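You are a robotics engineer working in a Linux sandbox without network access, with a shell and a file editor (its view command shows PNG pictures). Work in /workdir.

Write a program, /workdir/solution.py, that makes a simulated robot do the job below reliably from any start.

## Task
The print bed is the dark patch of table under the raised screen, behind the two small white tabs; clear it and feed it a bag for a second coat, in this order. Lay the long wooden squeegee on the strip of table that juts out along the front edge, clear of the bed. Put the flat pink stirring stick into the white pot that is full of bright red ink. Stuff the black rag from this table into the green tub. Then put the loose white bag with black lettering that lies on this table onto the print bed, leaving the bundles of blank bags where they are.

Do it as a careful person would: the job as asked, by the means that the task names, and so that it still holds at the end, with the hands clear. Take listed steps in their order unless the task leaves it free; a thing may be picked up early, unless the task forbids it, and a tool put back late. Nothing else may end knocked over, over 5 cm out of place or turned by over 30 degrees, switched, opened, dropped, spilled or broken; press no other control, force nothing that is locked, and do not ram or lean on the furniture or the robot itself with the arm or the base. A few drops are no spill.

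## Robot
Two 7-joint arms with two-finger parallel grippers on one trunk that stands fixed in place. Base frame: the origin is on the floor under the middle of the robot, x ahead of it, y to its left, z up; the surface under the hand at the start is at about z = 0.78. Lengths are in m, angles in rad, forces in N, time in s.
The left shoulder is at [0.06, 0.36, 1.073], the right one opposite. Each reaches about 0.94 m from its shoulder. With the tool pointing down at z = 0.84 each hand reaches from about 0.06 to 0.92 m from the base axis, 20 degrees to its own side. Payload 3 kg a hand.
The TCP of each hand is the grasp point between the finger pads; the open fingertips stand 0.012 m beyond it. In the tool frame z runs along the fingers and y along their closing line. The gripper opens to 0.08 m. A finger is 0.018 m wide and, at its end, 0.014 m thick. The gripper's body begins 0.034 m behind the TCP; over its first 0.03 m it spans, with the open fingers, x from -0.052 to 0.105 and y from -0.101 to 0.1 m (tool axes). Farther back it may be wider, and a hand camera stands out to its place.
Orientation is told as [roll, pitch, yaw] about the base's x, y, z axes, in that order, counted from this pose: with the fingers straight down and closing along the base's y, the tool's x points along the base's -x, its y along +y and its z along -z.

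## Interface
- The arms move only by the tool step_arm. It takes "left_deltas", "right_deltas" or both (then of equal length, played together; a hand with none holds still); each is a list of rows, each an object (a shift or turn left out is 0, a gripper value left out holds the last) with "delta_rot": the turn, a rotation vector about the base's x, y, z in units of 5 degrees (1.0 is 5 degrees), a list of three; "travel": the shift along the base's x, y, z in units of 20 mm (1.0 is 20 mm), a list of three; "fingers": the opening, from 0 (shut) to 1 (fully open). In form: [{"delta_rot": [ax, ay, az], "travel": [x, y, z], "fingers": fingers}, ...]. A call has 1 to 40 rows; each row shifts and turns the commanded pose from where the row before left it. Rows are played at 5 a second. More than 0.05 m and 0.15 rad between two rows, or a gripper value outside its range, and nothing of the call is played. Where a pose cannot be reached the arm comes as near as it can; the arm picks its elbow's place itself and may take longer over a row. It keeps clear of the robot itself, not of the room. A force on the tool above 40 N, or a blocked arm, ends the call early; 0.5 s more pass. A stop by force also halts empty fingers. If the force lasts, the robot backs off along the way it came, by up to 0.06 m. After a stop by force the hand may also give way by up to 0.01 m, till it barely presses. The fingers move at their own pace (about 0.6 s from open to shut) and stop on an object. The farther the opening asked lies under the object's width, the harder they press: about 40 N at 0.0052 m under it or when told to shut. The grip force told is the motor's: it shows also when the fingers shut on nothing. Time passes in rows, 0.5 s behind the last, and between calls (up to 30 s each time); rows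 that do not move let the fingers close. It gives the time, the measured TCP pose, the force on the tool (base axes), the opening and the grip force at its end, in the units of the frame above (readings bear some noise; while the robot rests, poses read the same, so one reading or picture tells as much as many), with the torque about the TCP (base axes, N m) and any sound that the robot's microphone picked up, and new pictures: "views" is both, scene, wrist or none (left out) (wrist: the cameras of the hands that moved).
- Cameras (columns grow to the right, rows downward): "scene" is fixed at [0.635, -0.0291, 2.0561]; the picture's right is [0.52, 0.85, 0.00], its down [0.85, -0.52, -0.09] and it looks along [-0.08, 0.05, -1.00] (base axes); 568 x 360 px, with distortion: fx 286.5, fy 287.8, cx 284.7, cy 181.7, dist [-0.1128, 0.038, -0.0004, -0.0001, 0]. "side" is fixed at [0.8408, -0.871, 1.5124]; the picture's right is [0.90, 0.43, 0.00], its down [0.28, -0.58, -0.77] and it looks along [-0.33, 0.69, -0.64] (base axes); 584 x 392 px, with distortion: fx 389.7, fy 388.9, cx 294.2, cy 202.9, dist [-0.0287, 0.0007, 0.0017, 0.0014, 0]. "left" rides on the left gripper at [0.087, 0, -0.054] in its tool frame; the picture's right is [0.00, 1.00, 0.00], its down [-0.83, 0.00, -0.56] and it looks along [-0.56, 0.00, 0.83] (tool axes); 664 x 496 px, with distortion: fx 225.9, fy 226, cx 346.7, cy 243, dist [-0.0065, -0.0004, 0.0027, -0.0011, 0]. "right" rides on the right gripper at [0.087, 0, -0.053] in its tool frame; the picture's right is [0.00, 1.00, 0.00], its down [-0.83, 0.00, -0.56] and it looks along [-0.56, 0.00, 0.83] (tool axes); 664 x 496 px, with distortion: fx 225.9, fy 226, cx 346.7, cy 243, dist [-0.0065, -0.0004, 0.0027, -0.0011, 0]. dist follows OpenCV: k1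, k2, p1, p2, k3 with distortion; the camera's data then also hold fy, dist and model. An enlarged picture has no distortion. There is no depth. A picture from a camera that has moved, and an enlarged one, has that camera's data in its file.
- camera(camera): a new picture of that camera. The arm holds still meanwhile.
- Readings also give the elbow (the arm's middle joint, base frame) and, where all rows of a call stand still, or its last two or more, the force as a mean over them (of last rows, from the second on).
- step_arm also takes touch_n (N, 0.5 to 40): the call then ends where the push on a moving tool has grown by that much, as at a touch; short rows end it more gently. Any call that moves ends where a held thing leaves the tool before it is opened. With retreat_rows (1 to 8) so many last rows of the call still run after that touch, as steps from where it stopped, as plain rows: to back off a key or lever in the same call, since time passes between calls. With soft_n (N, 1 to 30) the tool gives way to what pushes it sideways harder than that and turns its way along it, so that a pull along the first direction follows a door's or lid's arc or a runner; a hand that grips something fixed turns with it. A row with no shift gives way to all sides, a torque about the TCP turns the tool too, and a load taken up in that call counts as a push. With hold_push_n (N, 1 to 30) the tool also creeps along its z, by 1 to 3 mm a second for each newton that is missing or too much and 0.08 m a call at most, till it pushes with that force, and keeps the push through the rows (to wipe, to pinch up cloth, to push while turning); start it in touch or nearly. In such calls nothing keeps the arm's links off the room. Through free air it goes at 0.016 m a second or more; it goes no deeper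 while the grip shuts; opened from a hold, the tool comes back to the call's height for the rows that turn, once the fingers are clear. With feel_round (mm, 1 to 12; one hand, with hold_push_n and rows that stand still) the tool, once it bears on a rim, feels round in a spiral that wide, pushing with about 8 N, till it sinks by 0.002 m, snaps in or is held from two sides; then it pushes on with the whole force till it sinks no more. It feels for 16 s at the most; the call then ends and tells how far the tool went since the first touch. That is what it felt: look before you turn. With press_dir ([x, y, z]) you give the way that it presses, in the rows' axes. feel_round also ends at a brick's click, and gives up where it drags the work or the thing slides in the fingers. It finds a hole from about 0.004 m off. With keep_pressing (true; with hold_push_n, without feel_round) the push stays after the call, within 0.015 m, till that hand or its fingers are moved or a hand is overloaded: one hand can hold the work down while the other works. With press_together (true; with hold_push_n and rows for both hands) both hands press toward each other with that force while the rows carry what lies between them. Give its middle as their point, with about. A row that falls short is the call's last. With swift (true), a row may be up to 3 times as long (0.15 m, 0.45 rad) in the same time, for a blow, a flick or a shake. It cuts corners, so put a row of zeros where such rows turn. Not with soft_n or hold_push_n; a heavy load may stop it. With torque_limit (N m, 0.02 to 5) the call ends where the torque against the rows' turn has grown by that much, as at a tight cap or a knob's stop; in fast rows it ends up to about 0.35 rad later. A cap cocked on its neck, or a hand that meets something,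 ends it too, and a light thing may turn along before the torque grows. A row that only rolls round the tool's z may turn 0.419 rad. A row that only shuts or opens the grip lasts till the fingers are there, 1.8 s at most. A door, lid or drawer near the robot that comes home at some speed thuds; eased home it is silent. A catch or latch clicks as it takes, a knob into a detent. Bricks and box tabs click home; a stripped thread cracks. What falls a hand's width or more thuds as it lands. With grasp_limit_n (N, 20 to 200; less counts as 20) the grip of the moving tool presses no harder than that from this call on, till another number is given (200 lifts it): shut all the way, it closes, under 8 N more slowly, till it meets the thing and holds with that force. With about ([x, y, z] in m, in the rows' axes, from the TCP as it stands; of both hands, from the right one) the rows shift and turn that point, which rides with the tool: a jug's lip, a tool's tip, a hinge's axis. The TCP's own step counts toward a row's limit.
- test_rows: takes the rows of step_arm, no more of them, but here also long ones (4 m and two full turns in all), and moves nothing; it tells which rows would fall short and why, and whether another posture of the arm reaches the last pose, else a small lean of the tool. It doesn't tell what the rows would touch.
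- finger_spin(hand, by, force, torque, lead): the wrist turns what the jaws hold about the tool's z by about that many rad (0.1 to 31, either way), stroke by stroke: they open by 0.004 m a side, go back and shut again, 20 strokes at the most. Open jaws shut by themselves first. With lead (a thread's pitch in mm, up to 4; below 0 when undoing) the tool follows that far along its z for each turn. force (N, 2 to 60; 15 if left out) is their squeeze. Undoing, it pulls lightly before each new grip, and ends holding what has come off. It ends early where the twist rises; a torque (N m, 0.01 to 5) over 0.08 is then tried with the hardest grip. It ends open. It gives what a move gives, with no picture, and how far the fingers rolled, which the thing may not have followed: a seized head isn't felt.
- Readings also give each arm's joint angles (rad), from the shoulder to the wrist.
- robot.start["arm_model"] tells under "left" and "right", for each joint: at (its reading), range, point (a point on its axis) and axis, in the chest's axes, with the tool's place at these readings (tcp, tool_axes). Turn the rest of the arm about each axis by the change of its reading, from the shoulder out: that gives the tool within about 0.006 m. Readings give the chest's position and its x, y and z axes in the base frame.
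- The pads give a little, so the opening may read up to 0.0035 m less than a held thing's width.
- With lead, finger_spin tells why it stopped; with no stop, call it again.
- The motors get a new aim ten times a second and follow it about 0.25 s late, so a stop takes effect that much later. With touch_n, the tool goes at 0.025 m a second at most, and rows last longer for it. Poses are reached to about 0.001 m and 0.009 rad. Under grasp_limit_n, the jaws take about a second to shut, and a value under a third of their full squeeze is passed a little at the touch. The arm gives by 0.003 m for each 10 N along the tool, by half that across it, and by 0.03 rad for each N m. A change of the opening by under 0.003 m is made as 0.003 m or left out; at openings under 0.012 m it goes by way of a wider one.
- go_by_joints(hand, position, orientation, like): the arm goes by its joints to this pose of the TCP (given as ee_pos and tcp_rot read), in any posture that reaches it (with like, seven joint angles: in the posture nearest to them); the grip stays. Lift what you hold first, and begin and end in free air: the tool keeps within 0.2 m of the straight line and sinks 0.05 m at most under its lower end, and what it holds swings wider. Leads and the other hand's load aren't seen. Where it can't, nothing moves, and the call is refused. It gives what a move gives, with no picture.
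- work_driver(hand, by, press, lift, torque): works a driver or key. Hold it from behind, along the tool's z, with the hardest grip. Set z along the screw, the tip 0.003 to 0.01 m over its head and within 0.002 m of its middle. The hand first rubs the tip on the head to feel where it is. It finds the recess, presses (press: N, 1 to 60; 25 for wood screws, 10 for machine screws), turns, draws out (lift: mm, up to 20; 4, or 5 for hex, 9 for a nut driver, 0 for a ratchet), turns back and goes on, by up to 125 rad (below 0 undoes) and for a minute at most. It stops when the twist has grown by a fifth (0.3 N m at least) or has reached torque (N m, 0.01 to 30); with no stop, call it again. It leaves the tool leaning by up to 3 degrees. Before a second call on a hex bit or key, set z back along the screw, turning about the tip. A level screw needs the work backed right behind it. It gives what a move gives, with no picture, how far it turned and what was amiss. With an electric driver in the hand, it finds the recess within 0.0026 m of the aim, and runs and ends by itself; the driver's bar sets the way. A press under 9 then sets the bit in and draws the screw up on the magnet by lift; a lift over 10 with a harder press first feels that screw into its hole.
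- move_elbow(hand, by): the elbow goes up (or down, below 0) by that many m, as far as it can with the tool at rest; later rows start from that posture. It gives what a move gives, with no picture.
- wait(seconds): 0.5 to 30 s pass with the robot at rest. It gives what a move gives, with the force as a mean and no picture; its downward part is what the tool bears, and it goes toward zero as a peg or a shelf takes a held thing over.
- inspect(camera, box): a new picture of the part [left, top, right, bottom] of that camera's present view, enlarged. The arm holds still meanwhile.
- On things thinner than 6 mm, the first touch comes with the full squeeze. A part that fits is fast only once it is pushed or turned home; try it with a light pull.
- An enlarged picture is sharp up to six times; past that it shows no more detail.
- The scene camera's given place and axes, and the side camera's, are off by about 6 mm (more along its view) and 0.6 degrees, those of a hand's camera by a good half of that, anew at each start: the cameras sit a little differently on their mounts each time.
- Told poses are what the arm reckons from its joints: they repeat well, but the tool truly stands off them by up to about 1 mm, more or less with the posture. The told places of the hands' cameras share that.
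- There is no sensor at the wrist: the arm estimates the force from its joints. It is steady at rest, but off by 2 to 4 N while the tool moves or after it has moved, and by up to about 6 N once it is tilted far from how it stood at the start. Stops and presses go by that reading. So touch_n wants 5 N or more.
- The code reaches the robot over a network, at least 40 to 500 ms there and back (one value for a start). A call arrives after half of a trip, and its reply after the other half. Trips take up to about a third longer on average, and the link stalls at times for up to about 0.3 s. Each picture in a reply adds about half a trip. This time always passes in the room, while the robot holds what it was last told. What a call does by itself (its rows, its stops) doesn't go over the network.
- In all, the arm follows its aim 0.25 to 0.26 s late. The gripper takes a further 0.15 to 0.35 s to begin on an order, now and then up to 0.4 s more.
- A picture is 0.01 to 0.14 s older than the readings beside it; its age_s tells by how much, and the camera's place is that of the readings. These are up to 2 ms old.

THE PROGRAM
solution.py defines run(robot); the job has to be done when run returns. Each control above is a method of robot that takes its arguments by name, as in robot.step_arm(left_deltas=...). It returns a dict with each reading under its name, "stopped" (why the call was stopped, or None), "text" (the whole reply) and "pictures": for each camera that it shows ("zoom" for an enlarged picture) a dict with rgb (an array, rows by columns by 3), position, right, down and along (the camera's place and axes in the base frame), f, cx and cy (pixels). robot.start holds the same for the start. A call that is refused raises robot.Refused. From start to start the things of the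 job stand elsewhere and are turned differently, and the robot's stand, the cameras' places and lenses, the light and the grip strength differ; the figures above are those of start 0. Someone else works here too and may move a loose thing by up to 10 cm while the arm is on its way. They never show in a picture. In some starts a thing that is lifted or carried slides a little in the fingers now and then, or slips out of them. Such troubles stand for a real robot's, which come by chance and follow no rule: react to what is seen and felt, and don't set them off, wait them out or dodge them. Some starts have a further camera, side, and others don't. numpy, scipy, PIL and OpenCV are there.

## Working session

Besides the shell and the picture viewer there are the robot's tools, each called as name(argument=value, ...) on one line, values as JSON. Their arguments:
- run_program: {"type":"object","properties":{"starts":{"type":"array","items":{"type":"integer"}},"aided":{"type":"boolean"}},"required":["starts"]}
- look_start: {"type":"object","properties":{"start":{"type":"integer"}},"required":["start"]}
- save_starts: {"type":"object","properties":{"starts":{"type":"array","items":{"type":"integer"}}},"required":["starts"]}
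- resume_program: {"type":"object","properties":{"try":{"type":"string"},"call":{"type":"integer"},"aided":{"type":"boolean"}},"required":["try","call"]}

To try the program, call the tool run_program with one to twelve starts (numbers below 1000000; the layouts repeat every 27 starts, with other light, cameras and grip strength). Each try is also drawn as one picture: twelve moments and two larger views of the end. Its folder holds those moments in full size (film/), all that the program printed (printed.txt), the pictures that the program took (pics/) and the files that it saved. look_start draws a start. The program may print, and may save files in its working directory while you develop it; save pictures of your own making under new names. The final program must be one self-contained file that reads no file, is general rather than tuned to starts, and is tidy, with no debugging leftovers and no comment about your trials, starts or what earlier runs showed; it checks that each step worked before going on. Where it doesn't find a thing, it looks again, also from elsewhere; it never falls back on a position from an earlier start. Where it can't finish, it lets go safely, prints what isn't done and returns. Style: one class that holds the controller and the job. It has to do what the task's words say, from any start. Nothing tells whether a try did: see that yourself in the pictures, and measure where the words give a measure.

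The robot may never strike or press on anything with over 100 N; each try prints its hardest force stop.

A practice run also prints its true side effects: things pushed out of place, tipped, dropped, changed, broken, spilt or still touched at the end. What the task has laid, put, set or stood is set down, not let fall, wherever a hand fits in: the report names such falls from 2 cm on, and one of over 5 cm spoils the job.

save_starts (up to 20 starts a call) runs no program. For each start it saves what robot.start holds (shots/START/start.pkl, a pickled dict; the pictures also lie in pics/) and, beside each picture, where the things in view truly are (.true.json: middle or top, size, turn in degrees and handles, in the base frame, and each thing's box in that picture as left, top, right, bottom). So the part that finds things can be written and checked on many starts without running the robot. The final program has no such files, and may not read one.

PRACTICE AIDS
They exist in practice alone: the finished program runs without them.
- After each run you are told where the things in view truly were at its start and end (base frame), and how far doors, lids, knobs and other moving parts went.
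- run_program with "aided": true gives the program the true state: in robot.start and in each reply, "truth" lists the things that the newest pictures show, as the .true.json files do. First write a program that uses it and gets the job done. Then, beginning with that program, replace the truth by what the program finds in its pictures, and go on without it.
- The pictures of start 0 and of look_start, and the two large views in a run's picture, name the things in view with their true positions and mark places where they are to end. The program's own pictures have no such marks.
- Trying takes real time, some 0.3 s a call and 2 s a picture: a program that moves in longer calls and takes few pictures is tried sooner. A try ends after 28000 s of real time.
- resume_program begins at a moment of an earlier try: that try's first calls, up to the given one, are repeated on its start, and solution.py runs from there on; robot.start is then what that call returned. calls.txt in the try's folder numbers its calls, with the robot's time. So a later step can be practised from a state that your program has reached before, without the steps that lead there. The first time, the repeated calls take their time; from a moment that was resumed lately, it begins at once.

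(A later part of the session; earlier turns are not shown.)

```bash
cd /workdir; cat dev/src/e_job.py
```

```text
    # ------------------------------------------------------------------ taking things

    def choose(self, name, options, points, lift, detours=0):
        """The best (hand, grasp, release) that works out, of options that begin with their cost."""
        ranked, resting = [], self.at.pop(name)
        for cost, hand, grasp, release in cheapest(options)[:24]:
            load = carried(relative(grasp, resting), points)
            carry = self.route(hand, raised(grasp, lift), release, load, detours)
            if carry:
                ranked.append((cost + carry[0], hand, grasp, release, carry[1]))
        self.at[name] = resting
        for _, hand, grasp, release, carry in cheapest(ranked)[:12]:
            if self.can_follow(hand, drawn_in(hand, raised(grasp, 0.1)), grasp, raised(grasp, lift),
                               *carry):
                return hand, grasp, release
        return None

    def approach(self, name, plan, opening, hover):
        """Brings a hand to just above a thing, till two looks show that thing in the same place.

        Gives what plan gave, with the grasp set to that place. The bag is too large to be seen
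        whole from close by, so there the second look only counts if it shows a clear shift.
        """
        planned, upright, unsure = None, self.upright, True
        for _ in range(10):
            before = self.at[name]
            distance, angle = (1, 1) if planned is None else gap(planned, before)
            if distance > 0.02 or angle > 0.12 or upright != self.upright:
                planned, upright, chosen = before, self.upright, plan()
                if chosen is None:
                    raise Setback(f"no arm can get at the {name} where it lies")
                hand, hold, rest = chosen[0], relative(planned, chosen[1]), chosen[2]
            if unsure:
                self.look_over(hand, name, before @ hold)
                unsure = False
                continue
            self.travel(hand, drawn_in(hand, raised(before @ hold, hover)), opening=opening)
            view = self.glance(hand)
            if name == "bag":
                self.note(view, name, tolerance=0.03)
            seen = name == "bag" or self.note(view, name, trust=0.12)
            distance, angle = gap(before, self.at[name])
            if seen and distance < min(0.6 * SHAPES[name][0]["margin"], 0.01) and angle < 0.04:
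                return hand, self.at[name] @ hold, rest
            unsure = not seen or distance > 0.03
        raise Setback(f"the {name} is not seen in the same place twice")

    def grasp_options(self, name, holds, opening=OPEN):
        """The (cost, hand, grasp) that are in reach and free, of (cost, hold) in a thing's frame.

        Where there is no other way, a finger may come down on the rag, which is soft.
        """
        costs = np.array([cost for cost, _ in holds])
        grasps = self.at[name] @ np.array([hold for _, hold in holds])
        options = []
        for hand in SIDE:
            room = self.room(hand, grasps, skip=[name], opening=opening)
            free = self.room(hand, grasps, skip=[name, "rag"], opening=opening) > 0.003
            total = costs + 0.5 * strain(hand, grasps) + 30 * np.maximum(0.012 - room, 0)
            options += [(total[i], hand, grasps[i]) for i in np.flatnonzero(np.isfinite(total) & free)]
        return cheapest(options)

    # ------------------------------------------------------------------ the squeegee

    def squeegee_points(self, upright):
        length, thickness, height = SQUEEGEE
        along = spread(length / 2, 11)
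        if upright:
            return np.vstack([grid(along, 0, 0), grid(along, spread(thickness / 2, 2), height)])
        return grid(along, spread(height / 2, 3), (0, thickness))

    def squeegee_is_laid(self):
        outline = carried(relative(self.table, self.at["squeegee"]), self.squeegee_points(False))
        return not self.upright and within(STRIP, outline, -0.003).all()

    def squeegee_holds(self):
        """Across the handle; when it lies, one finger rests on the blade, against the wood."""
        holds = []
        for yaw, lean, along in product((0, PI), (0, 12, 24), (0, -0.025, 0.025)):
            if self.upright:
                hold = tool(along, 0, SQUEEGEE[2] - 0.016, yaw, lean * DEG)
            else:
                hold = shift(along, 0.008, 0.021) @ turn("x", -3 * DEG) @ tool(0, 0, 0, yaw, lean * DEG)
            holds.append((0.012 * lean + 14 * abs(along), hold))
        return holds

    def strip_places(self):
        """(cost, pose) for the squeegee on free parts of the strip; one that stands is tipped."""
        places = []
        blocks, middle = self.blocks(["squeegee"]), (STRIP[0] + STRIP[1]) / 2
        ends = STRIP[2] + SQUEEGEE[0] / 2 + 0.03, STRIP[3] - SQUEEGEE[0] / 2 - 0.03
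        for across, along, yaw in product(spread(0.035, 3), np.arange(*ends, 0.04), spread(PI / 2, 2)):
            place = self.table @ frame(middle + across, along, yaw)
            room = clearance(carried(place, self.squeegee_points(False)), blocks).min()
            if room < 0.02:
                continue
            cost = 3 * abs(across) + 8 * max(0.06 - room, 0)
            if self.upright:
                tipped = place @ shift(y=-0.028) @ turn("x", -35 * DEG)
                places += [(cost, tipped), (cost, tipped @ turn("z", PI))]
            else:
                places.append((cost, place))
        return places

    def relay_places(self, hand):
        """(cost, pose) for the squeegee on the bed, within easy reach of the other hand."""
        other = next(other for other in SIDE if other != hand)
        blocks, places = self.blocks(["squeegee"]), []
        for x, y, yaw in grid((-0.2, -0.14, -0.08), spread(0.2, 9), np.arange(0, 2 * PI, PI / 6)):
            place = self.table @ frame(x, y, yaw)
            distance = np.linalg.norm((place[:3, 3] - SHOULDER[other])[:2])
            room = clearance(carried(place, self.squeegee_points(False)), blocks).min()
            if distance < 0.75 and room > 0.02:
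                places.append((4 * max(distance - 0.65, 0) + 8 * max(0.06 - room, 0), place))
        return places

    def plan_squeegee(self):
        """Straight to the strip if one arm can do that, else nearer to the other arm."""
        grasps = self.grasp_options("squeegee", self.squeegee_holds())
        points, strip = self.squeegee_points(self.upright), self.strip_places()
        for relay in (False, True):
            options = []
            for hand in SIDE:
                places = self.relay_places(hand) if relay else strip
                for cost, _, grasp in [g for g in grasps if g[1] == hand][:6] if places else ():
                    releases = np.array([place for _, place in places])
                    releases = raised(releases @ relative(self.at["squeegee"], grasp), 0.03)
                    resting = self.at.pop("squeegee")
                    room = self.room(hand, raised(releases, -0.03))
                    self.at["squeegee"] = resting
                    moved = to_polar(hand, releases) - to_polar(hand, grasp)
                    total = (cost + np.array([cost for cost, _ in places])
                             + 0.5 * np.maximum(strain(hand, releases),
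                                                strain(hand, raised(releases, -0.03)))
                             + 0.5 * np.linalg.norm(releases[:, :3, 3] - grasp[:3, 3], axis=1)
                             + 0.08 * np.abs(moved[:, 3] + moved[:, 1]))
                    total[room < 0.01] = np.inf
                    options += [(total[i], hand, grasp, releases[i])
                                for i in np.argsort(total)[:16:2] if np.isfinite(total[i])]
            chosen = self.choose("squeegee", options, points, 0.035, detours=30)
            if chosen:
                return chosen
        return None

    def lay_squeegee(self):
        self.seek("squeegee", "pot", "tub")
        if self.squeegee_is_laid():
            return True
        hand, grasp, release = self.approach("squeegee", self.plan_squeegee, OPEN, 0.08)
        upright = self.upright
        self.move(hand, raised(grasp, 0.035 if upright else 0.025))
        if upright:
            if self.feel(hand, grasp) > 0.006:
                raise Setback("the fingers met something beside the squeegee")
        elif not 0.004 < self.feel(hand, raised(grasp, -0.008)) < 0.012:
            raise Setback("the finger did not come down on the squeegee's blade")
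        widths = (0.016, 0.03) if upright else (0.05, 0.07)
        in_hand = self.take(hand, "squeegee", self.squeegee_points(upright), *widths)
        self.move(hand, raised(self.pose(hand), 0.035), step=0.012)
        self.check_hold(hand, widths[0])
        self.travel(hand, release, detours=30)
        self.check_hold(hand, widths[0])
        self.glance("scene")
        if self.room(hand, raised(release, -0.02)[None], self.holding[hand])[0] < 0.002:
            raise Setback("the place for the squeegee is no longer free")
        self.feel(hand, raised(release, -0.045))
        self.check_hold(hand, widths[0])
        left = self.pose(hand) @ in_hand
        self.release(hand, OPEN)
        tipped = left[2, 2] < 0.9
        if tipped:
            side = left[:2, 2] / np.linalg.norm(left[:2, 2])
            self.at["squeegee"] = frame(*(left[:2, 3] + 0.025 * side), np.arctan2(-side[0], side[1]),
                                        TABLE_Z)
        else:
            self.at["squeegee"] = frame(*left[:2, 3], yaw_of(left), TABLE_Z)
        self.upright = upright and not tipped
        back = self.pose(hand) @ shift(z=-0.05)
        self.move(hand, back, drawn_in(hand, raised(back, 0.12)), step=0.02)
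        self.look_over(hand, "squeegee")
        return self.squeegee_is_laid()

    # ------------------------------------------------------------------ the stick

    @staticmethod
    def stick_points():
        return grid(spread(STICK[0] / 2, 6), spread(STICK[1] / 2, 2), STICK[2] / 2)

    @staticmethod
    def free_end(in_hand):
        """Which end of the stick, 1 or -1 along its x, points away from the fingers."""
        return 1 if np.linalg.inv(in_hand)[0, 3] < 0 else -1

    def dip(self, bearing, in_hand):
        """The tool's poses with the stick aslant over the pot's middle, and then on its bottom."""
        pot = frame(*self.at["pot"][:2, 3], bearing, TABLE_Z)
        held = (turn("y", 68 * DEG) @ shift(-STICK[0] / 2, 0, -STICK[2] / 2)
                @ turn("z", 0 if self.free_end(in_hand) > 0 else PI) @ np.linalg.inv(in_hand))
        return pot @ shift(z=POT[2] + 0.025) @ held, pot @ shift(0.016, 0, 0.005) @ held

    def dip_options(self, hand, in_hand):
        """(cost, bearing) for the ways to dip a stick so held, the best first."""
        bearings = np.arange(0, 2 * PI, PI / 12)
        high, low = np.swapaxes([self.dip(bearing, in_hand) for bearing in bearings], 0, 1)
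        room = self.room(hand, low, skip=["stick"])
        cost = 0.5 * np.max([strain(hand, poses) for poses in (low, high, low @ shift(z=-0.06))], 0)
        cost += 10 * np.maximum(0.03 - room, 0)
        cost += 0.1 * (1 - np.cos(bearings - yaw_of(self.table)))
        outward = self.at["pot"][:2, 3] - SHOULDER[hand][:2]
        cost += 0.2 * (1 - np.cos(bearings - np.arctan2(outward[1], outward[0])))
        return [(cost[i], bearings[i]) for i in np.argsort(cost)
                if np.isfinite(cost[i]) and room[i] > 0.008]

    def plan_stick(self):
        """The fingers take one end and slant toward the other, so the stick can be stood on end."""
        slants = [(PI, lean) for lean in (0, 10, 20, 25, 30, 35)] + [(0, lean) for lean in (0, -8, -16)]
        holds = [(0.02 * abs(30 - abs(lean)) + 15 * inset,
                  turn("z", end) @ touching(inset - STICK[0] / 2, 0, yaw, lean * DEG))
                 for end, inset, (yaw, lean) in product((0, PI), (0.017, 0.03, 0.045), slants)]
        options = []
        for cost, hand, grasp in self.grasp_options("stick", holds, STICK_OPENING)[:30]:
            in_hand = relative(grasp, self.at["stick"])
            options += [(cost + more, hand, grasp, self.dip(bearing, in_hand)[0])
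                        for more, bearing in self.dip_options(hand, in_hand)[:6:2]]
        return self.choose("stick", options, self.stick_points(), 0.06)

    def stick_in_hand(self, view, hand, in_hand):
        """The stick's pose in the tool's frame as the view shows it: it may have swung or slid."""
        look, pinch = {**SHAPES["stick"][0], "margin": 0.002}, shift(z=0.007)

        def poses(moves):
            return np.array([pinch @ turn("y", swing) @ shift(0, aside, -pinch[2, 3]) @ in_hand
                             @ shift(slide) for swing, slide, aside in moves])

        def score(moves):
            return (quality(*likeness(view, look, self.pose(hand) @ poses(moves)))
                    - 0.08 * ramp(np.abs(moves[:, 0]), 0, 0.15) - np.abs(moves[:, 1]))

        seeds = grid(spread(1.6, 33), spread(0.02, 5), spread(0.006, 7))
        move = search(score, seeds, (0.1, 0.01, 0.002), tries=2)[None]
        return poses(move)[0] if score(move)[0] > 0.3 else in_hand

    def lower_into_pot(self, hand, in_hand):
        """Brings the held stick down to the bottom of the pot, as pot and stick now are."""
        for _ in range(5):
            for _, bearing in self.dip_options(hand, in_hand)[:8]:
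                if self.can_follow(hand, *self.dip(bearing, in_hand)):
                    break
            else:
                raise Setback("the stick cannot be brought to the pot")
            planned = self.dip(bearing, in_hand)[0]
            view = self.look_over(hand, "pot", planned)
            self.check_hold(hand, 0.008)
            in_hand = self.stick_in_hand(view, hand, in_hand)
            self.holding[hand] = carried(in_hand, self.stick_points())
            high, low = self.dip(bearing, in_hand)
            if gap(planned, high)[0] > 0.025:
                continue
            self.travel(hand, high)
            self.check_hold(hand, 0.008)
            short, pot = self.feel(hand, raised(low, -0.008), force=5.0), self.at["pot"]
            self.check_hold(hand, 0.008)
            in_field = field_margin(self.pose(hand), carried(pot, np.array([(0, 0, POT[2])]))) > 0.1
            seen = not in_field or self.note(self.view(hand), "pot")
            if short < 0.04 and seen and gap(pot, self.at["pot"])[0] < 0.025:
                return
            self.move(hand, high, step=0.02)
        raise Setback("the stick did not go into the pot")

    def stick_is_in_pot(self, view):
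        """Whether pink runs from within the pot out over its rim; notes which way it leans."""
        best = 0.0, 0.0
        for bearing, foot in grid(np.arange(0, 2 * PI, PI / 18), (-0.033, -0.015, 0)):
            slant = np.arctan2(POT[2], POT[0] - foot)
            stick = self.at["pot"] @ turn("z", bearing) @ shift(foot) @ turn("y", -slant)
            points = carried(stick, grid(np.linspace(0.085, 0.165, 12), spread(0.007, 3), 0.003))
            pink = np.multiply(*sample(view, "pink", points)).reshape(2, 6, 3).max(2).mean(1)
            best = max(best, (pink.min(), bearing))
        self.dipped = best[0] > 0.5
        self.at["pot"] = self.at["pot"] @ turn("z", best[1])
        return self.dipped

    def pot_stick(self):
        self.seek("pot", "tub")
        if "stick" not in self.at:
            if self.stick_is_in_pot(self.look_over(self.nearer_hand("pot"), "pot")):
                return True
            self.seek("stick")
        hand, grasp, _ = self.approach("stick", self.plan_stick, STICK_OPENING, 0.05)
        self.move(hand, raised(grasp, 0.02))
        if self.feel(hand, raised(grasp, -0.008)) > 0.022:
            raise Setback("the fingers met something beside the stick")
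        self.move(hand, raised(self.pose(hand), 0.0007))
        in_hand = self.take(hand, "stick", self.stick_points(), 0.012, 0.034)
        holds_wide_end = self.width(hand) > 0.023
        if holds_wide_end != (self.free_end(in_hand) < 0):
            in_hand = in_hand @ turn("z", PI)
        self.move(hand, raised(self.pose(hand), 0.06), step=0.02)
        self.check_hold(hand, 0.008)
        self.lower_into_pot(hand, in_hand)
        self.release(hand, 0.06)
        self.move(hand, self.pose(hand) @ shift(z=-0.06), step=0.02)
        view = self.view(hand)
        self.move(hand, drawn_in(hand, raised(self.pose(hand), 0.06)))
        return self.note(view, "pot") and self.stick_is_in_pot(view)

    # ------------------------------------------------------------------ the rag

    @staticmethod
    def rag_points():
        return grid(spread(0.06, 3), spread(0.06, 3), -0.055)

    def stuff_options(self, hand):
        """(cost, pose) with the fingers in the tub's mouth, as deep as the hand lets them."""
        x, y = self.at["tub"][:2, 3]
        choices = grid(np.arange(0, 2 * PI, PI / 12), np.arange(0, 41, 8) * DEG)
        poses = np.array([tool(x, y, TABLE_Z + TUB[2], yaw, lean) for yaw, lean in choices])
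        body = carried(poses, HAND_POINTS)
        over_rim = np.hypot(body[..., 0] - x, body[..., 1] - y) < TUB[0] + 0.05
        depth = np.where(over_rim, body[..., 2], np.inf).min(1) - TABLE_Z - TUB[2] - 0.007
        poses[:, 2, 3] -= depth
        room = self.room(hand, poses, skip=["tub"])
        cost = 0.5 * np.maximum(strain(hand, poses), strain(hand, raised(poses, 0.12))) - 25 * depth
        cost += 0.05 * np.abs(to_polar(hand, poses)[:, 3]) + 10 * np.maximum(0.03 - room, 0)
        return [(cost[i], poses[i]) for i in np.argsort(cost)
                if np.isfinite(cost[i]) and room[i] > 0.004]

    def plan_rag(self):
        """The rag is pinched up in its middle, best so that its long side is gathered."""
        holds = [(0.3 * abs(np.cos(yaw)) + 0.01 * abs(lean) + 10 * np.hypot(x, y),
                  tool(x, y, FINGERTIP + 0.004, yaw, lean * DEG))
                 for yaw, lean, (x, y) in product(np.arange(0, 2 * PI, PI / 4), (0, 15, 28),
                                                  grid(spread(0.025, 3), spread(0.02, 3)))]
        stuffing = {hand: self.stuff_options(hand) for hand in SIDE}
        options = [(cost + more, hand, grasp, raised(pose, 0.12))
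                   for cost, hand, grasp in self.grasp_options("rag", holds)
                   for more, pose in stuffing[hand][:3]]
        return self.choose("rag", options, self.rag_points(), 0.12)

    def over_tub(self, hand):
        """Brings the hand above the tub as it now stands; gives the pose inside it."""
        for _ in range(6):
            for _, inside in self.stuff_options(hand)[:8]:
                if self.can_follow(hand, raised(inside, 0.12), inside):
                    break
            else:
                raise Setback("the hand cannot be brought to the tub")
            tub = self.at["tub"]
            self.look_over(hand, "tub", raised(inside, 0.12))
            if gap(tub, self.at["tub"])[0] < 0.008:
                inside = shift(*(self.at["tub"] - tub)[:3, 3]) @ inside
                self.travel(hand, raised(inside, 0.095))
                return inside
        raise Setback("the tub is not seen in the same place twice")

    def tuck_in(self, hand, way):
        """Pinches the rag where it hangs from the rim, on that side, and draws it off."""
        aside = shift(*0.04 * way)
        for _, inside in self.stuff_options(hand):
            near = aside @ inside
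            if (abs(inside[:3, 1] @ way) < 0.4 and self.room(hand, near[None], skip=["tub"])[0] > 0
                    and self.can_follow(hand, raised(inside, 0.08), raised(near, 0.05), near)):
                self.travel(hand, raised(inside, 0.08), opening=0.04)
                self.move(hand, raised(near, 0.05))
                self.feel(hand, near, force=7.0)
                self.fingers(hand, 0)
                self.play(hand, [shift(*-0.05 * way) @ self.pose(hand)], 0.008, 0.03)
                self.fingers(hand, 0.02, 0.04, 0.04, 0.04)
                self.move(hand, raised(self.pose(hand), 0.07), step=0.015)
                return

    def rag_is_in_tub(self, hand):
        """Whether the rag lies in the tub; what has caught on the rim is tucked in first."""
        ways = np.c_[circle(1, 48), np.zeros(48)]
        for tucks_left in (2, 1, 0):
            view, middle = self.look_over(hand, "tub"), self.at["tub"][:3, 3] + (0, 0, TUB[2])
            covered = np.min([np.multiply(*sample(view, "black", middle + (TUB[0] + out) * ways))
                              for out in (-0.007, -0.002, 0.003)], 0) > 0.5
            if covered.sum() < 2 or not tucks_left:
                break
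            self.tuck_in(hand, ways[np.argmax(ways @ (covered @ ways))])
        hollow = middle + grid(spread(0.03, 7), spread(0.03, 7), -TUB[2] / 2)
        return covered.sum() < 6 and np.multiply(*sample(view, "black", hollow)).mean() > 0.2

    def stuff_rag(self):
        self.seek("pot", "tub")
        if "rag" not in self.at:
            if self.rag_is_in_tub(self.nearer_hand("tub")):
                return True
            self.seek("rag")
        hand, grasp, _ = self.approach("rag", self.plan_rag, OPEN, 0.07)
        self.move(hand, raised(grasp, 0.03))
        self.feel(hand, raised(grasp, -0.01))
        self.fingers(hand, 0)
        self.take(hand, "rag", self.rag_points(), 0.0008, 0.03)
        self.move(hand, drawn_in(hand, raised(self.pose(hand), 0.12)), step=0.02)
        self.check_hold(hand, 0.0008)
        inside = self.over_tub(hand)
        self.check_hold(hand, 0.0008)
        self.feel(hand, inside, force=8.0)
        self.release(hand, 0.05)
        self.move(hand, raised(self.pose(hand), 0.07), step=0.015)
        return self.rag_is_in_tub(hand)

    # ------------------------------------------------------------------ the bag

    def bag_place(self):
        """The bag's (x, y, yaw) on the table, and that which it is to have."""
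        place = place_of(relative(self.table, self.at["bag"]))
        return place, np.array([0.003, 0, place[2] + wrap(PI - 2 * place[2]) / 2])

    def bag_is_within(self, distance, angle):
        x, y, yaw = np.subtract(*self.bag_place())
        return np.hypot(x, y) < distance and abs(yaw) < angle

    def bag_grips(self):
        """(spot, opening, step between the hand's yaws) to press on, all well off the wet print.

        Shut fingertips tow the bag like a trailer; open ones also hold its heading.
        """
        front = -BAG[0] / 2
        grips = [((front + 0.045, y), 0.0, PI / 6) for y in (-0.135, -0.075, 0.075, 0.135)]
        grips += [((front + 0.115, y), 0.0, PI / 6) for y in spread(0.125, 5)]
        grips += [((front + 0.115, y), OPEN, PI) for y in spread(0.06, 3)]
        grips += [((front + 0.09, y), OPEN, PI / 6) for y in spread(0.12, 2)]
        if self.bag_is_within(0.08, 12 * DEG):
            grips += [((-front - 0.1, y), OPEN, PI / 6) for y in spread(0.12, 3)]
        return grips

    def stroke_options(self):
        """(cost, hand, grip, lean, course, costs along it); the bag is led wide of the tabs."""
        start, goal = self.bag_place()
        edges = np.vstack([grid(-BAG[0] / 2, spread(BAG[1] / 2 + 0.025, 2), 0.06),
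                           grid(BAG[0] * np.array([-0.25, 0, 0.5]), spread(BAG[1] / 2, 2), 0.06)])
        tabs = np.array([self.block(*TAB_ROW)])
        options, blocks = [], np.vstack([self.blocks(), tabs])
        for grip in self.bag_grips():
            spot, opening, _ = grip
            if opening:
                courses, costs = slide_course(start, goal, spot)
            else:
                courses, costs = tow_courses(start, goal + (LANE, 0, 0), spot)
            bags = self.table @ frames(courses.reshape(-1, 3), 0).reshape(*courses.shape[:2], 4, 4)
            tips = carried(bags, np.array([(*spot, 0)]))[..., 0, :]
            slope = (self.draped(tips) - tips)[..., 2]
            trouble = (2 * np.maximum(-clearance(carried(bags, edges), blocks).min(-1), 0)
                       + 20 * np.maximum(slope - (0 if opening else 0.012), 0))
            x, y, yaw = np.moveaxis(courses - goal, -1, 0)
            costs += (np.hypot(x - LANE * ramp(y, 0, 0.1), 0.4 * yaw) + 0.4 * np.abs(y)
                      + np.maximum(y - 0.46, 0) + np.maximum.accumulate(trouble, 1)
                      + 0.01 * (spot[0] > 0))
            barred = clearance(tips, tabs) < 0.03 + opening / 2
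            for hand, (lean, reach) in product(SIDE, ((0, 0.785), (12, 0.825), (24, 0.855))):
                beyond = np.linalg.norm((tips - SHOULDER[hand])[..., :2], axis=-1) > reach
                total = np.where((barred | beyond).cumsum(1) > 0, np.inf, costs + lean ** 2 / 9000)
                best = np.argmin(total.min(1))
                if total[best].min() < total[best, 0] - 0.005:
                    options.append((total.min(), hand, grip, lean * DEG, bags[best], total[best]))
        return cheapest(options)

    def plan_stroke(self):
        """The hand, where it presses, and the (opening, poses) with which it gains the most."""
        strokes = []
        for _, hand, (spot, opening, step), lean, course, costs in self.stroke_options()[:20]:
            for yaw in np.arange(0, 2 * PI, step):
                poses = course @ touching(*spot, yaw, lean)
                tension = np.maximum.accumulate(strain(hand, poses))
                if np.isfinite(tension[1]):
                    blocked = (self.room(hand, poses, opening=opening) < 0.003).cumsum() > 0
                    total = np.where(blocked, np.inf, costs + 0.004 * tension)
                    if total.min() < total[0] - 0.005:
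                        strokes.append((total.min(), hand, opening, poses[:np.argmin(total) + 1]))
        for _, hand, opening, poses in cheapest(strokes)[:12]:
            if self.can_follow(hand, drawn_in(hand, raised(poses[0], 0.16)), *poses[::4], poses[-1]):
                return hand, poses[0], (opening, poses)
        return None

    def draw_bag(self):
        """One stroke with the fingertips pressed on the bag; gives the hand that made it."""
        hand, press, (opening, stroke) = self.approach("bag", self.plan_stroke, OPEN, 0.16)
        self.move(hand, raised(press, 0.06), opening=opening)
        if self.feel(hand, raised(press, -0.008)) > 0.055:
            raise Setback("the fingertips did not come down on the bag")
        start = self.pose(hand)
        errors = np.linspace(1, 0, len(stroke))[:, None] * (start - stroke[0])[:3, 3]
        stops = [shift(*error[:2], start[2, 3] - pose[2, 3]) @ pose
                 for pose, error in zip(stroke, errors)]
        self.play(hand, stops[1:], 0.02, 0.08, hold_push_n=8 if opening else 5, press_dir=[0, 0, -1])
        moved = self.pose(hand) @ relative(start, self.at["bag"])
        self.at["bag"] = frame(*place_of(moved), TABLE_Z)
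        self.move(hand, raised(self.pose(hand), 0.06), step=0.02)
        return hand

    def feed_bag(self):
        """Slides the bag onto the bed under the fingertips, so that it stays flat and unsmeared."""
        self.seek("bag", "pot", "tub")
        while self.strokes_left and not self.bag_is_within(0.015, 3 * DEG):
            self.strokes_left -= 1
            hand = self.draw_bag()
            if self.bag_is_within(0.03, 6 * DEG) or not self.strokes_left:
                self.look_over(hand, "bag")
        return self.bag_is_within(0.035, 7 * DEG)

    # ------------------------------------------------------------------ the job

    def review(self):
        """Looks over the table once more and puts right what has been moved since."""
        self.park()
        known = dict(self.at)
        self.glance("scene", ("squeegee", "bag"))
        for name, pose in known.items():
            if self.at[name] is not pose:
                self.at[name] = pose
                self.look_over(self.nearer_hand(name), name)
        return self.lay_squeegee() and self.feed_bag()

    def persist(self, what, step, name):
        """Tries a step till it is seen to be done; after a setback its thing is sought anew."""
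        for _ in range(6):
            try:
                if step():
                    return True
            except Setback as setback:
                print(f"{what}: {setback}")
                self.withdraw()
                self.at.pop(name, None)
        return False

    def withdraw(self):
        for _ in range(3):
            try:
                return self.let_go()
            except Setback as setback:
                print(f"taking the hands clear: {setback}")

    def work(self):
        steps = [("finding the things", self.take_stock, None),
                 ("laying the squeegee on the front strip", self.lay_squeegee, "squeegee"),
                 ("putting the stick into the red ink", self.pot_stick, "stick"),
                 ("stuffing the rag into the green tub", self.stuff_rag, "rag"),
                 ("putting the bag onto the print bed", self.feed_bag, "bag"),
                 ("checking that all has stayed in place", self.review, "squeegee")]
        while steps and self.persist(*steps[0]):
            print("Done:", steps.pop(0)[0])
        self.withdraw()
        for what, _, _ in steps:
            print("Not done:", what)


def run(robot):
    PrintBedJob(robot).work()
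```

```bash
cd /workdir; cat dev/src/d_look.py; cat dev/src/b_sight.py
```

```text
    # ------------------------------------------------------------------ looking

    def view(self, camera):
        picture = self.call("camera", camera=camera)["pictures"][camera]
        if camera in SIDE:
            return make_view(picture, hand_covers(self.pose(camera), self.width(camera)))
        covers = [cover for hand in SIDE for cover
                  in arm_covers(hand, self.pose(hand), np.array(self.reading[hand + "_elbow"]))]
        return make_view(picture, covers, self.scene_correction)

    def on_table(self, points):
        return carried(np.linalg.inv(self.table), points)

    def draped(self, points):
        """Points of the bag, lifted to where it lies on the bundle or hangs down from it."""
        x, y, _ = np.moveaxis(self.on_table(points), -1, 0)
        aside = np.hypot(x - np.clip(x, *BUNDLE[:2]), y - np.clip(y, *BUNDLE[2:4]))
        return points + ramp(aside, 0.1, 0)[..., None] * (0, 0, BUNDLE[4])

    def find(self, view, name, trust=0.0, sure=False):
        """The (shape, frame) of a thing in a view, or None.

        A known thing is sought near its place, and a match elsewhere has to be better by trust.
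        """
        last = self.at.get(name)
        fixtures = FIXTURES[1:] if name == "bag" else FIXTURES

        def cost(middles):
            spots = self.on_table(middles)
            barred = ~within_any(TOP, spots) | within_any(fixtures, spots)
            moved = 0 if last is None else np.linalg.norm(middles - last[:3, 3], axis=1)
            return barred + trust * ramp(moved, 0.005, 0.02)

        if name in ("pot", "tub"):
            view = without(view, "pink" if name == "pot" else "black") if self.holding else view
        else:
            cue = SHAPES[name][0]["cue"]
            view = {**view, cue: np.float32(view[cue] * table_pixels(view, self.table))}
        lay = self.draped if name == "bag" else np.asarray
        found = []
        for look in SHAPES[name]:
            middle, reach = (self.table, 1.0) if last is None else (last, 0.12 + look["size"])
            value, sight, pose = find_shape(view, look, middle[:3, 3], reach, cost, lay)
            if sure or last is None:
                value -= 0.1 + (sight < 0.4)
            if value > look["least"]:
                unchanged = look is (STANDING if self.upright else LYING)
                found.append((-value - 2 * trust * unchanged, look, pose))
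        return cheapest(found)[0][1:] if found else None

    def note(self, view, name, trust=0.0, tolerance=0.0):
        """Takes a thing's place from a view, if it is off by more than tolerance.

        Tells whether the thing was seen.
        """
        found = self.find(view, name, trust, sure=tolerance > 0)
        if found is None:
            return False
        look, pose = found
        if name in self.at:
            if gap(self.at[name], pose)[0] < tolerance:
                return True
            turned = wrap(yaw_of(self.at[name]) - yaw_of(pose))
            if name in ("pot", "tub", "rag"):
                pose = pose @ turn("z", turned)
            elif (name == "stick" or look is STANDING) and abs(turned) > PI / 2:
                pose = pose @ turn("z", PI)
        if name == "squeegee":
            self.upright = look is STANDING
        self.at[name] = pose
        return True

    def glance(self, camera, names=("pot", "tub")):
        """Takes a picture and notes those of the things that someone has moved."""
        view = self.view(camera)
        for name in names:
            if name in self.at:
                self.note(view, name, tolerance=0.02)
        return view

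    def overlook(self, x, y):
        """A view from high above that spot of the table."""
        goal = self.table @ tool(x, y, 0.5, 0, 14 * DEG)
        hand = min(SIDE, key=lambda hand: arm_shape(hand, goal)[1] + 0.06 * SIDE[hand])
        self.make_way_for(hand)
        self.travel(hand, drawn_in(hand, goal), opening=OPEN)
        return self.view(hand)

    def seek(self, *names):
        """Looks from one place after another for those of the things whose place is not known."""
        for spot in (*OVERLOOKS, None):
            missing = [name for name in names if name not in self.at]
            if not missing:
                return
            if spot is None:
                self.park()
            view = self.view("scene") if spot is None else self.overlook(*spot)
            missing = [name for name in missing if not self.note(view, name)]
        if missing:
            raise Setback(f"the {missing[0]} is nowhere to be seen")

    def vantages(self, hand, name, near):
        """Free poses round near from which the hand's camera sees all of a thing, the best first.

        An empty hand looks straight down on it; one that holds something keeps its attitude.
        """
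        points = carried(self.at[name], SHAPES[name][0]["points"][::4])
        if hand in self.holding:
            offsets = grid(spread(0.18, 9), spread(0.18, 9), (0, 0.05))
            poses, cost = np.array([shift(*offset) @ near for offset in offsets]), 0.0
        else:
            middle, yaw = points.mean(0), yaw_of(near @ DOWN)
            choices = grid(np.array([0, -30, 30, -60, 60, -100, 100, 180]) * DEG, (0, 0.2, 0.4, 0.6),
                           spread(0.15, 5), spread(0.12, 3), (0.17, 0.24, 0.32, 0.42, 0.52))
            poses = np.array([shift(*middle) @ turn("z", yaw + swing) @ tool(*spot, 0, lean)
                              for swing, lean, *spot in choices])
            aside = carried(poses, CAMERA[None])[:, 0, :2] - middle[:2]
            cost = np.linalg.norm(aside, axis=1) + 0.1 * np.abs(choices[:, 0])
        margin = field_margin(poses, points) - (0 if hand in self.holding else 0.12)
        cost += (np.linalg.norm(poses[:, :3, 3] - near[:3, 3], axis=1) + 4 * np.maximum(-margin, 0)
                 + 0.05 * strain(hand, poses))
        poses = poses[np.argsort(cost)[:min(np.isfinite(cost).sum(), 200)]]
        return poses[self.room(hand, poses, self.holding.get(hand)) > 0.012]

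    def look_over(self, hand, name, near=None):
        """Looks closely at a thing, if need be from several sides; gives the view that shows it."""
        poses = self.vantages(hand, name, self.pose(hand) if near is None else near)
        for pose in (*poses[:1], *poses[6::15][:3]):
            if self.can_follow(hand, pose):
                self.travel(hand, pose, opening=None if hand in self.holding else OPEN)
                view = self.glance(hand, {"pot", "tub"} - {name})
                if self.note(view, name):
                    return view
        del self.at[name]
        raise Setback(f"the {name} is not where it was")

    def nearer_hand(self, name):
        return min(SIDE, key=lambda hand: np.linalg.norm(self.at[name][:3, 3] - SHOULDER[hand]))

    def take_stock(self):
        """Finds the table, first roughly from afar and then by its tabs, and the things on it."""
        self.park()
        self.scene_correction = np.eye(4)
        views = [self.view(camera) for camera in ("scene", *SIDE)]
        for spot in OVERLOOKS:
            self.table = fit_table(views, guess_table(views), 0.12)[1]
            views.append(self.overlook(*spot))
            value, self.table = fit_table(views[-1:], self.table, 0.036)
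            if value > 0.3:
                break
        else:
            raise Setback("the print bed is not seen")
        self.scene_correction = self.table @ np.linalg.inv(fit_table(views[:1], self.table, 0.036)[1])
        for name in SHAPES:
            self.note(views[-1], name)
        self.seek(*SHAPES)
        return True
def ramp(value, low, high):
    return np.clip((value - low) / (high - low), 0, 1)


def frames(places, z=TABLE_Z):
    """The frames of many (x, y, yaw)."""
    poses = np.tile(shift(z=z), (len(places), 1, 1))
    poses[:, :2, 3] = places[:, :2]
    poses[:, 0, 0] = poses[:, 1, 1] = np.cos(places[:, 2])
    poses[:, 1, 0], poses[:, 0, 1] = np.sin(places[:, 2]), -np.sin(places[:, 2])
    return poses


def place_of(pose):
    return np.array([*pose[:2, 3], yaw_of(pose)])


def project(view, points):
    """The pixels of points; those behind the camera fall outside the picture."""
    spots = points.astype(np.float32) @ view["matrix"][:, :3].T + view["matrix"][:, 3]
    return np.clip(spots[..., :2] / np.maximum(spots[..., 2:], 1e-3), -4000, 4000)


def sample(view, cue, points):
    """How well the picture has the colour at these points, and whether they are in sight."""
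    pixels = project(view, points).reshape(-1, 2)
    pixels = np.resize(pixels, (-(-len(pixels) // 1000), 1000, 2))
    values = cv2.remap(cv2.merge([view[cue], view["seen"]]), pixels, None, cv2.INTER_LINEAR)
    values = values.reshape(-1, 2)[:points[..., 0].size].reshape(*points.shape[:-1], 2)
    return values[..., 0], values[..., 1] > 0.9


def make_view(picture, covers=(), correction=np.eye(4)):
    """A picture's projection and its maps of the colours that matter, each from 0 to 1.

    Whatever lies behind the convex point sets in covers counts as not seen.
    """
    lens = np.array([[picture["f"], 0, picture["cx"]],
                     [0, picture.get("fy", picture["f"]), picture["cy"]], [0, 0, 1]])
    rgb = np.asarray(picture["rgb"], np.float32)
    pixels = cv2.undistort(np.dstack([rgb, np.ones_like(rgb[..., 0])]), lens,
                           np.array(picture.get("dist", np.zeros(5)), float))
    camera = np.eye(4)
    camera[:3] = np.array([picture[key] for key in ("right", "down", "along", "position")]).T
    camera = correction @ camera
    view = {"eye": camera[:3, 3], "matrix": np.float32(lens @ np.linalg.inv(camera)[:3]),
            "seen": pixels[..., 3].copy()}
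    for cover in covers:
        hull = cv2.convexHull(project(view, cover).astype(np.int32))
        cv2.fillConvexPoly(view["seen"], hull, 0)
        cv2.polylines(view["seen"], [hull], True, 0, 14)
    logs = np.log(cv2.GaussianBlur(pixels[..., :3], (0, 0), 0.7) + 4)
    light, red, blue = logs.mean(-1), logs[..., 0] - logs[..., 1], logs[..., 2] - logs[..., 1]
    brown = (view["seen"] > 0.9) & (np.abs(red - 0.13) < 0.08) & (np.abs(blue + 0.19) < 0.08)
    light -= np.percentile(light[brown], 30) if brown.sum() > 1000 else np.median(light)
    hue = blue / np.maximum(red, 0.1)
    grey = ramp(np.abs(red), 0.3, 0.18) * ramp(np.abs(blue), 0.4, 0.25)
    view.update(
        light=ramp(light, 0.35, 0.95),
        white=ramp(light, 0.6, 0.95) * grey,
        black=ramp(light, -0.35, -0.7) * grey * ramp(blue - red, -0.25, -0.1),
        edge=cv2.dilate(ramp(np.hypot(*np.gradient(light)), 0.02, 0.1), np.ones((2, 2))),
        rubber=ramp(blue - red, -0.22, -0.08) * grey,
        wood=(ramp(light, 0.1, 0.6) * ramp(light, 1.25, 1.05) * ramp(blue - red, -0.5, -0.36)
              * ramp(blue - red, 0.05, -0.1) * ramp(red, -0.1, 0)),
        pink=ramp(red, 0.2, 0.45) * ramp(hue, 0.17, 0.28) * ramp(light, -0.9, -0.6),
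        red=ramp(red, 0.5, 1.0) * ramp(hue, 0.3, 0.22) * ramp(light, -0.8, -0.45),
        green=ramp(red, -0.2, -0.5) * ramp(blue, -0.3, -0.7))
    ground, paper = (cv2.morphologyEx(values, cv2.MORPH_CLOSE, np.ones((15, 15)))
                     for values in (light, view["white"]))
    view.update(print=ramp(ground - light, 0.08, 0.4) * paper, bare=1 - paper)
    return view


def table_pixels(view, table):
    """Which pixels of a view show the table top."""
    rows, columns = np.indices(view["seen"].shape)
    spots = (np.dstack([columns, rows, np.ones_like(rows)])
             @ np.linalg.inv(view["matrix"] @ table[:, [0, 1, 3]]).T)
    return within_any(TOP, spots[..., :2] / np.maximum(spots[..., 2:], 1e-6))


def without(view, cue):
    """The view with all of that colour counted as in the way."""
    return {**view, "seen": view["seen"] * (cv2.dilate(view[cue], np.ones((7, 7))) < 0.5)}


def field_margin(poses, points):
    """By what angle the points lie within the clear field of the hand's camera, at the least."""
    x, y, z = np.moveaxis(carried(np.linalg.inv(poses), points) - CAMERA, -1, 0)
    ahead, aside = np.arctan2(-x, z), np.arctan2(np.abs(y), np.hypot(x, z))
    return np.min([ahead + 12 * DEG, 50 * DEG - ahead, 48 * DEG - aside], (0, -1))


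def hand_covers(pose, opening):
    """The parts of a hand that are in its own camera's way."""
    body = grid((-0.05, 0.022), spread(0.2, 2), -0.034)
    fingers = [np.vstack([grid(spread(0.011, 2), opening / 2 + np.array([0, 0.015]), (-0.01, 0.013)),
                          grid(spread(0.016, 2), opening / 2 + np.array([0.01, 0.05]), -0.034)])
               * (1, side, 1) for side in (-1, 1)]
    return [carried(pose, part) for part in (body, *fingers)]


def arm_covers(hand, pose, elbow):
    """Hulls round the links of an arm."""
    joints = [SHOULDER[hand] - (0, 0, 0.3), SHOULDER[hand], elbow, arm_shape(hand, pose)[0][2]]
    ball = 0.06 * np.vstack([np.eye(3), -np.eye(3), grid(*[spread(0.6, 2)] * 3)])
    return ([np.vstack([a + ball, b + ball]) for a, b in zip(joints, joints[1:])]
            + [np.vstack([joints[-1] + ball, carried(pose, np.vstack([HAND_POINTS, fingertips()]))])])


def outline(corners, height, count=64):
    """Points round an anticlockwise polygon, denser on short edges, and their outward normals."""
    corners = np.array(corners, float)
    edges = np.roll(corners, -1, 0) - corners
    lengths = np.linalg.norm(edges, axis=1)
    shares = lengths ** 0.3
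    along = (np.arange(count) + 0.5) / count * shares.sum()
    index = np.searchsorted(shares.cumsum(), along)
    part = 1 - (shares.cumsum()[index] - along) / shares[index]
    points, way = corners[index] + edges[index] * part[:, None], edges[index] / lengths[index, None]
    return np.c_[points, np.full(count, height)], np.c_[way[:, 1], -way[:, 0], np.zeros(count)]


def rectangle(length, width, y=0.0):
    return np.array([(1, -1), (1, 1), (-1, 1), (-1, -1)]) * (length / 2, width / 2) + (0, y)


def circle(radius, count=24):
    angles = np.arange(count) * 2 * PI / count
    return radius * np.c_[np.cos(angles), np.sin(angles)]


def shape(cue, corners, top, margin, turns, least, foot=None, marks=(), signs=()):
    """How a thing looks: of that colour within its outline, and not so a margin beyond it.

    The outline lies at the height top and, where its wall is seen, at foot (scale, height).
    The thing looks the same again after turns; it counts as found from the quality least on.
    Marks are (colour, weight, points) that tell which way round it lies; signs are marks
    that add to the quality.
    """
    points, normals = outline(corners, top)
    feet = None if foot is None else points * (foot[0], foot[0], 0) + (0, 0, foot[1])
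    return dict(cue=cue, points=points, normals=normals, feet=feet, margin=margin, turns=turns,
                least=least, marks=marks, signs=signs, size=np.linalg.norm(corners, axis=1).max())


STICK_HALF = [(-STICK[0] / 2, -0.009), (0.025, -0.009), (STICK[0] / 2, -STICK[1] / 2)]
STANDING = shape("wood", rectangle(*SQUEEGEE[:2]), 0.075, 0.009, PI, 0.35, foot=(1, 0.055))
LYING = shape("wood", rectangle(SQUEEGEE[0], 0.05, 0.016), 0.02, 0.009, 2 * PI, 0.35,
              marks=[(cue, weight, grid(spread(0.13, 20), y, 0.01)) for cue, weight, y
                     in (("rubber", 0.15, -0.031), ("edge", -0.15, -0.031), ("edge", 0.15, -0.041))])
SHAPES = {
    "pot": [shape("red", circle(POT[0] - 0.004), POT[2], 0.012, 0, 0.35)],
    "tub": [shape("green", circle(TUB[0]), TUB[2], 0.012, 0, 0.35, foot=(TUB[1] / TUB[0], 0))],
    "squeegee": [STANDING, LYING],
    "stick": [shape("pink", STICK_HALF + [(x, -y) for x, y in STICK_HALF[::-1]], 0.005, 0.006,
                    2 * PI, 0.35)],
    "rag": [shape("black", rectangle(0.135, 0.115), 0.008, 0.03, PI, 0.45),
            shape("black", circle(0.045), 0.015, 0.03, 0, 0.45)],
    "bag": [shape("white", rectangle(*BAG[:2]), 0.002, 0.014, 2 * PI, 0.55,
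                  marks=[("print", 0.1, grid(-0.209, spread(0.03, 5), 0.002))],
                  signs=[("print", 1.2, grid((-0.038, -0.022, -0.006), spread(0.15, 22), 0.002)),
                         ("print", -1.2, grid((-0.07, 0.08), spread(0.15, 11), 0.002)),
                         ("bare", -1.0, grid((-0.15, -0.02, 0.15), spread(0.14, 4), 0.002))])],
}


def likeness(view, look, poses, lay=np.asarray):
    """For a shape in each pose: the shares of its outline that match and that are in sight."""
    edge = carried(poses, look["points"])
    normals = look["normals"] @ np.swapaxes(poses[:, :3, :3], 1, 2)
    if look["feet"] is not None:
        feet = carried(poses, look["feet"])
        wall = np.cross(np.cross(edge - feet, normals), edge - feet)
        edge = np.where(((view["eye"] - edge) * wall).sum(-1, keepdims=True) > 0, feet, edge)
    edge, match, sight = lay(edge), 0.0, 0.0
    for margin in look["margin"] * np.array([0.35, 1.0]):
        inside, seen_inside = sample(view, look["cue"], edge - margin * normals)
        outside, seen_outside = sample(view, look["cue"], edge + margin * normals)
        seen = seen_inside & seen_outside
        match += (seen * (inside - outside)).mean(-1) / 2
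        sight += seen.mean(-1) / 2
    return match, sight


def quality(match, sight):
    """From 0 to 1: how well the part in sight matches, but less where that part is small."""
    return match / (0.85 * sight + 0.15)


def search(score, seeds, steps, tries=4):
    """The parameters that score highest, sought in ever finer steps round the best seeds."""
    values = np.concatenate([score(part) for part in np.array_split(seeds, len(seeds) // 4000 + 1)])
    offsets = grid(*(spread(step, 5) if step else 0 for step in steps))
    results = []
    for _ in range(tries):
        best = seeds[np.argmax(values)]
        values[(np.abs(seeds - best) <= 2.5 * np.array(steps)).all(1)] = -np.inf
        for scale in 0.55 ** np.arange(6):
            trials = best + scale * offsets
            scores = score(trials)
            best = trials[np.argmax(scores)]
        results.append((scores.max(), best))
    return max(results, key=lambda result: result[0])[1]


def find_shape(view, look, middle, reach, cost, lay=np.asarray):
    """The (quality, sight, frame) of a shape's best match within reach of a middle.

    What a place costs is taken off; from a cost of 1 on it is ruled out.
    """
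    step = 1.6 * look["margin"]
    swing = 1.3 * step / look["size"] if look["turns"] else 0

    def shown(poses, marks):
        return sum(weight * np.multiply(*sample(view, cue, lay(carried(poses, points)))).mean(-1)
                   for cue, weight, points in marks)

    def score(places):
        poses = frames(places)
        return (quality(*likeness(view, look, poses, lay)) - cost(poses[:, :3, 3])
                + shown(poses, [*look["marks"], *look["signs"]]))

    steps = step * np.arange(-(reach // step), reach // step + 1)
    spots = middle + grid(steps, steps, 0)
    probe = np.c_[np.r_[circle(0.7 * step, 4), circle(0.04, 8)], np.full(12, look["points"][0, 2])]
    coloured = np.multiply(*sample(view, look["cue"], spots[:, None] + probe)).max(1) > 0.4
    spots = spots[coloured & (cost(spots) < 1)]
    if not len(spots):
        return 0.0, 0.0, None
    yaws = np.arange(0, look["turns"], swing) if swing else [0.0]
    seeds = np.c_[np.repeat(spots[:, :2], len(yaws), 0), np.tile(yaws, len(spots))]
    pose = frames(search(score, seeds, (step, step, swing))[None])
    match, sight = likeness(view, look, pose, lay)
    return (quality(match, sight) + shown(pose, look["signs"]))[0], sight[0], pose[0]


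def table_look():
    """The borders between light and dark on the table: its edges, the white paper and the tabs."""
    tab = np.array([(0, -0.02), (0, 0.02), (-0.037, 0.02), (-0.052, 0.012), (-0.052, -0.012),
                    (-0.037, -0.02)])
    parts = [outline(tab + corner, 0, 20) for corner in TABS]
    for a, b in (((-0.54, -1.155), (-0.54, -0.4)), ((0.368, -1.155), (-0.54, -1.155)),
                 ((0.368, -0.4), (0.368, -1.155)), ((0.25, 0.525), (0.36, 0.525)),
                 ((-0.41, 1.0), (-0.41, 0.525))):
        count = int(np.linalg.norm(np.subtract(a, b)) / 0.05) + 2
        parts.append([part[:count] for part in outline([a, b], 0, 2 * count)])
    points, normals = map(np.vstack, zip(*parts))
    return dict(cue="light", points=points, normals=normals, feet=None, margin=0.014)


def guess_table(views):
    """The rough frame of the table, by its light and dark parts as seen from high above."""
    def area(x0, x1, y0, y1):
        return grid(np.arange(x0, x1, 0.06), np.arange(y0, y1, 0.06), 0)

    light = np.vstack([area(-0.38, 0.35, 0.56, 1.0), area(-0.16, 0.21, 0.4, 0.55),
                       area(-0.69, -0.56, -1.1, -0.45), area(0.4, 0.53, -1.1, -0.5)])
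    dark = np.vstack([area(-0.51, 0.58, -0.24, 0.2), area(-0.51, -0.3, -1.12, -0.5),
                      area(-0.27, 0.35, -1.12, -1.0), area(0.28, 0.35, 0.26, 0.5)])

    def score(places):
        total = 0.0
        for view, (sign, points) in product(views, ((1, light), (-1, dark))):
            value, seen = sample(view, "light", carried(frames(places), points))
            total += sign * (seen * (value - 0.5)).mean(-1) / len(views)
        return total

    seeds = grid(np.arange(0.3, 1.2, 0.06), np.arange(-0.8, 0.8, 0.06), np.arange(-1.3, 1.3, 0.1))
    return frames(search(score, seeds, (0.06, 0.06, 0.1))[None])[0]


def fit_table(views, guess, reach):
    """The (quality, frame) of the table's borders within reach of a guess."""
    look, start = table_look(), place_of(guess)

    def totals(places):
        return np.sum([likeness(view, look, frames(places)) for view in views], 0)

    def score(places):
        match, sight = totals(places)
        return match - 0.25 * sight - 0.02 * np.abs(places[:, 2] - start[2]) / reach

    steps = np.arange(-reach, reach + 0.001, 0.012)
    place = search(score, start + grid(steps, steps, steps), (0.012, 0.012, 0.012))[None]
    return quality(*totals(place))[0], frames(place)[0]


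def tow_courses(start, goal, spot, count=400, steps=32):
    """Random courses (x, y, yaw) of the bag while a spot of it is drawn toward its goal.

    The bag swings in behind the spot like a trailer. With each place comes the effort so far,
    which is great where the bag is pushed.
    """
    arm = complex(*spot)
    ends = [complex(x, y) + arm * np.exp(1j * yaw) for x, y, yaw in (start, goal)]
    scatter = np.array([0, 0.2, 0.25, 0.03]) * (abs(ends[1] - ends[0]) + 0.05)
    noise = np.random.default_rng(0).normal(size=(count, 4, 2)) @ (1, 1j)
    t = np.linspace(0, 1, steps)
    paths = ((np.linspace(*ends, 4) + scatter * noise)
             @ np.array([(1 - t) ** 3, 3 * t * (1 - t) ** 2, 3 * t ** 2 * (1 - t), t ** 3]))
    yaws, effort = np.full(paths.shape, start[2]), np.full(paths.shape, 0.03)
    for i in range(steps - 1):
        pull = (paths[:, i + 1] - paths[:, i]) * np.conj(arm * np.exp(1j * yaws[:, i]))
        yaws[:, i + 1] = yaws[:, i] + pull.imag / (abs(arm) ** 2 + (BAG[0] ** 2 + BAG[1] ** 2) / 12)
        effort[:, i + 1] = effort[:, i] + (0.03 * abs(pull) + np.maximum(-pull.real, 0)) / abs(arm)
    middles = paths - arm * np.exp(1j * yaws)
    return np.stack([middles.real, middles.imag, yaws], -1), effort


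def slide_course(start, goal, spot, steps=32):
    """The same for a bag that keeps to the hand's heading: one course, straight along its lane."""
    share = np.linspace(0, 1, steps)
    course = np.linspace(start, goal, steps)
    lane = LANE * ramp(course[:, 1], 0.02, 0.12)
    early = np.minimum(share * max(np.hypot(*(goal - start)[:2]) / 0.12, 1), 1)
    course[:, 0] = start[0] + early * (goal[0] + lane - start[0])
    course[:, 2] = start[2] + early * (goal[2] - start[2])
    twist = np.abs(course[:, 2] - start[2])
    return course[None], (0.05 * abs(spot[1]) + 3 * np.maximum(twist - 12 * DEG, 0))[None]
```

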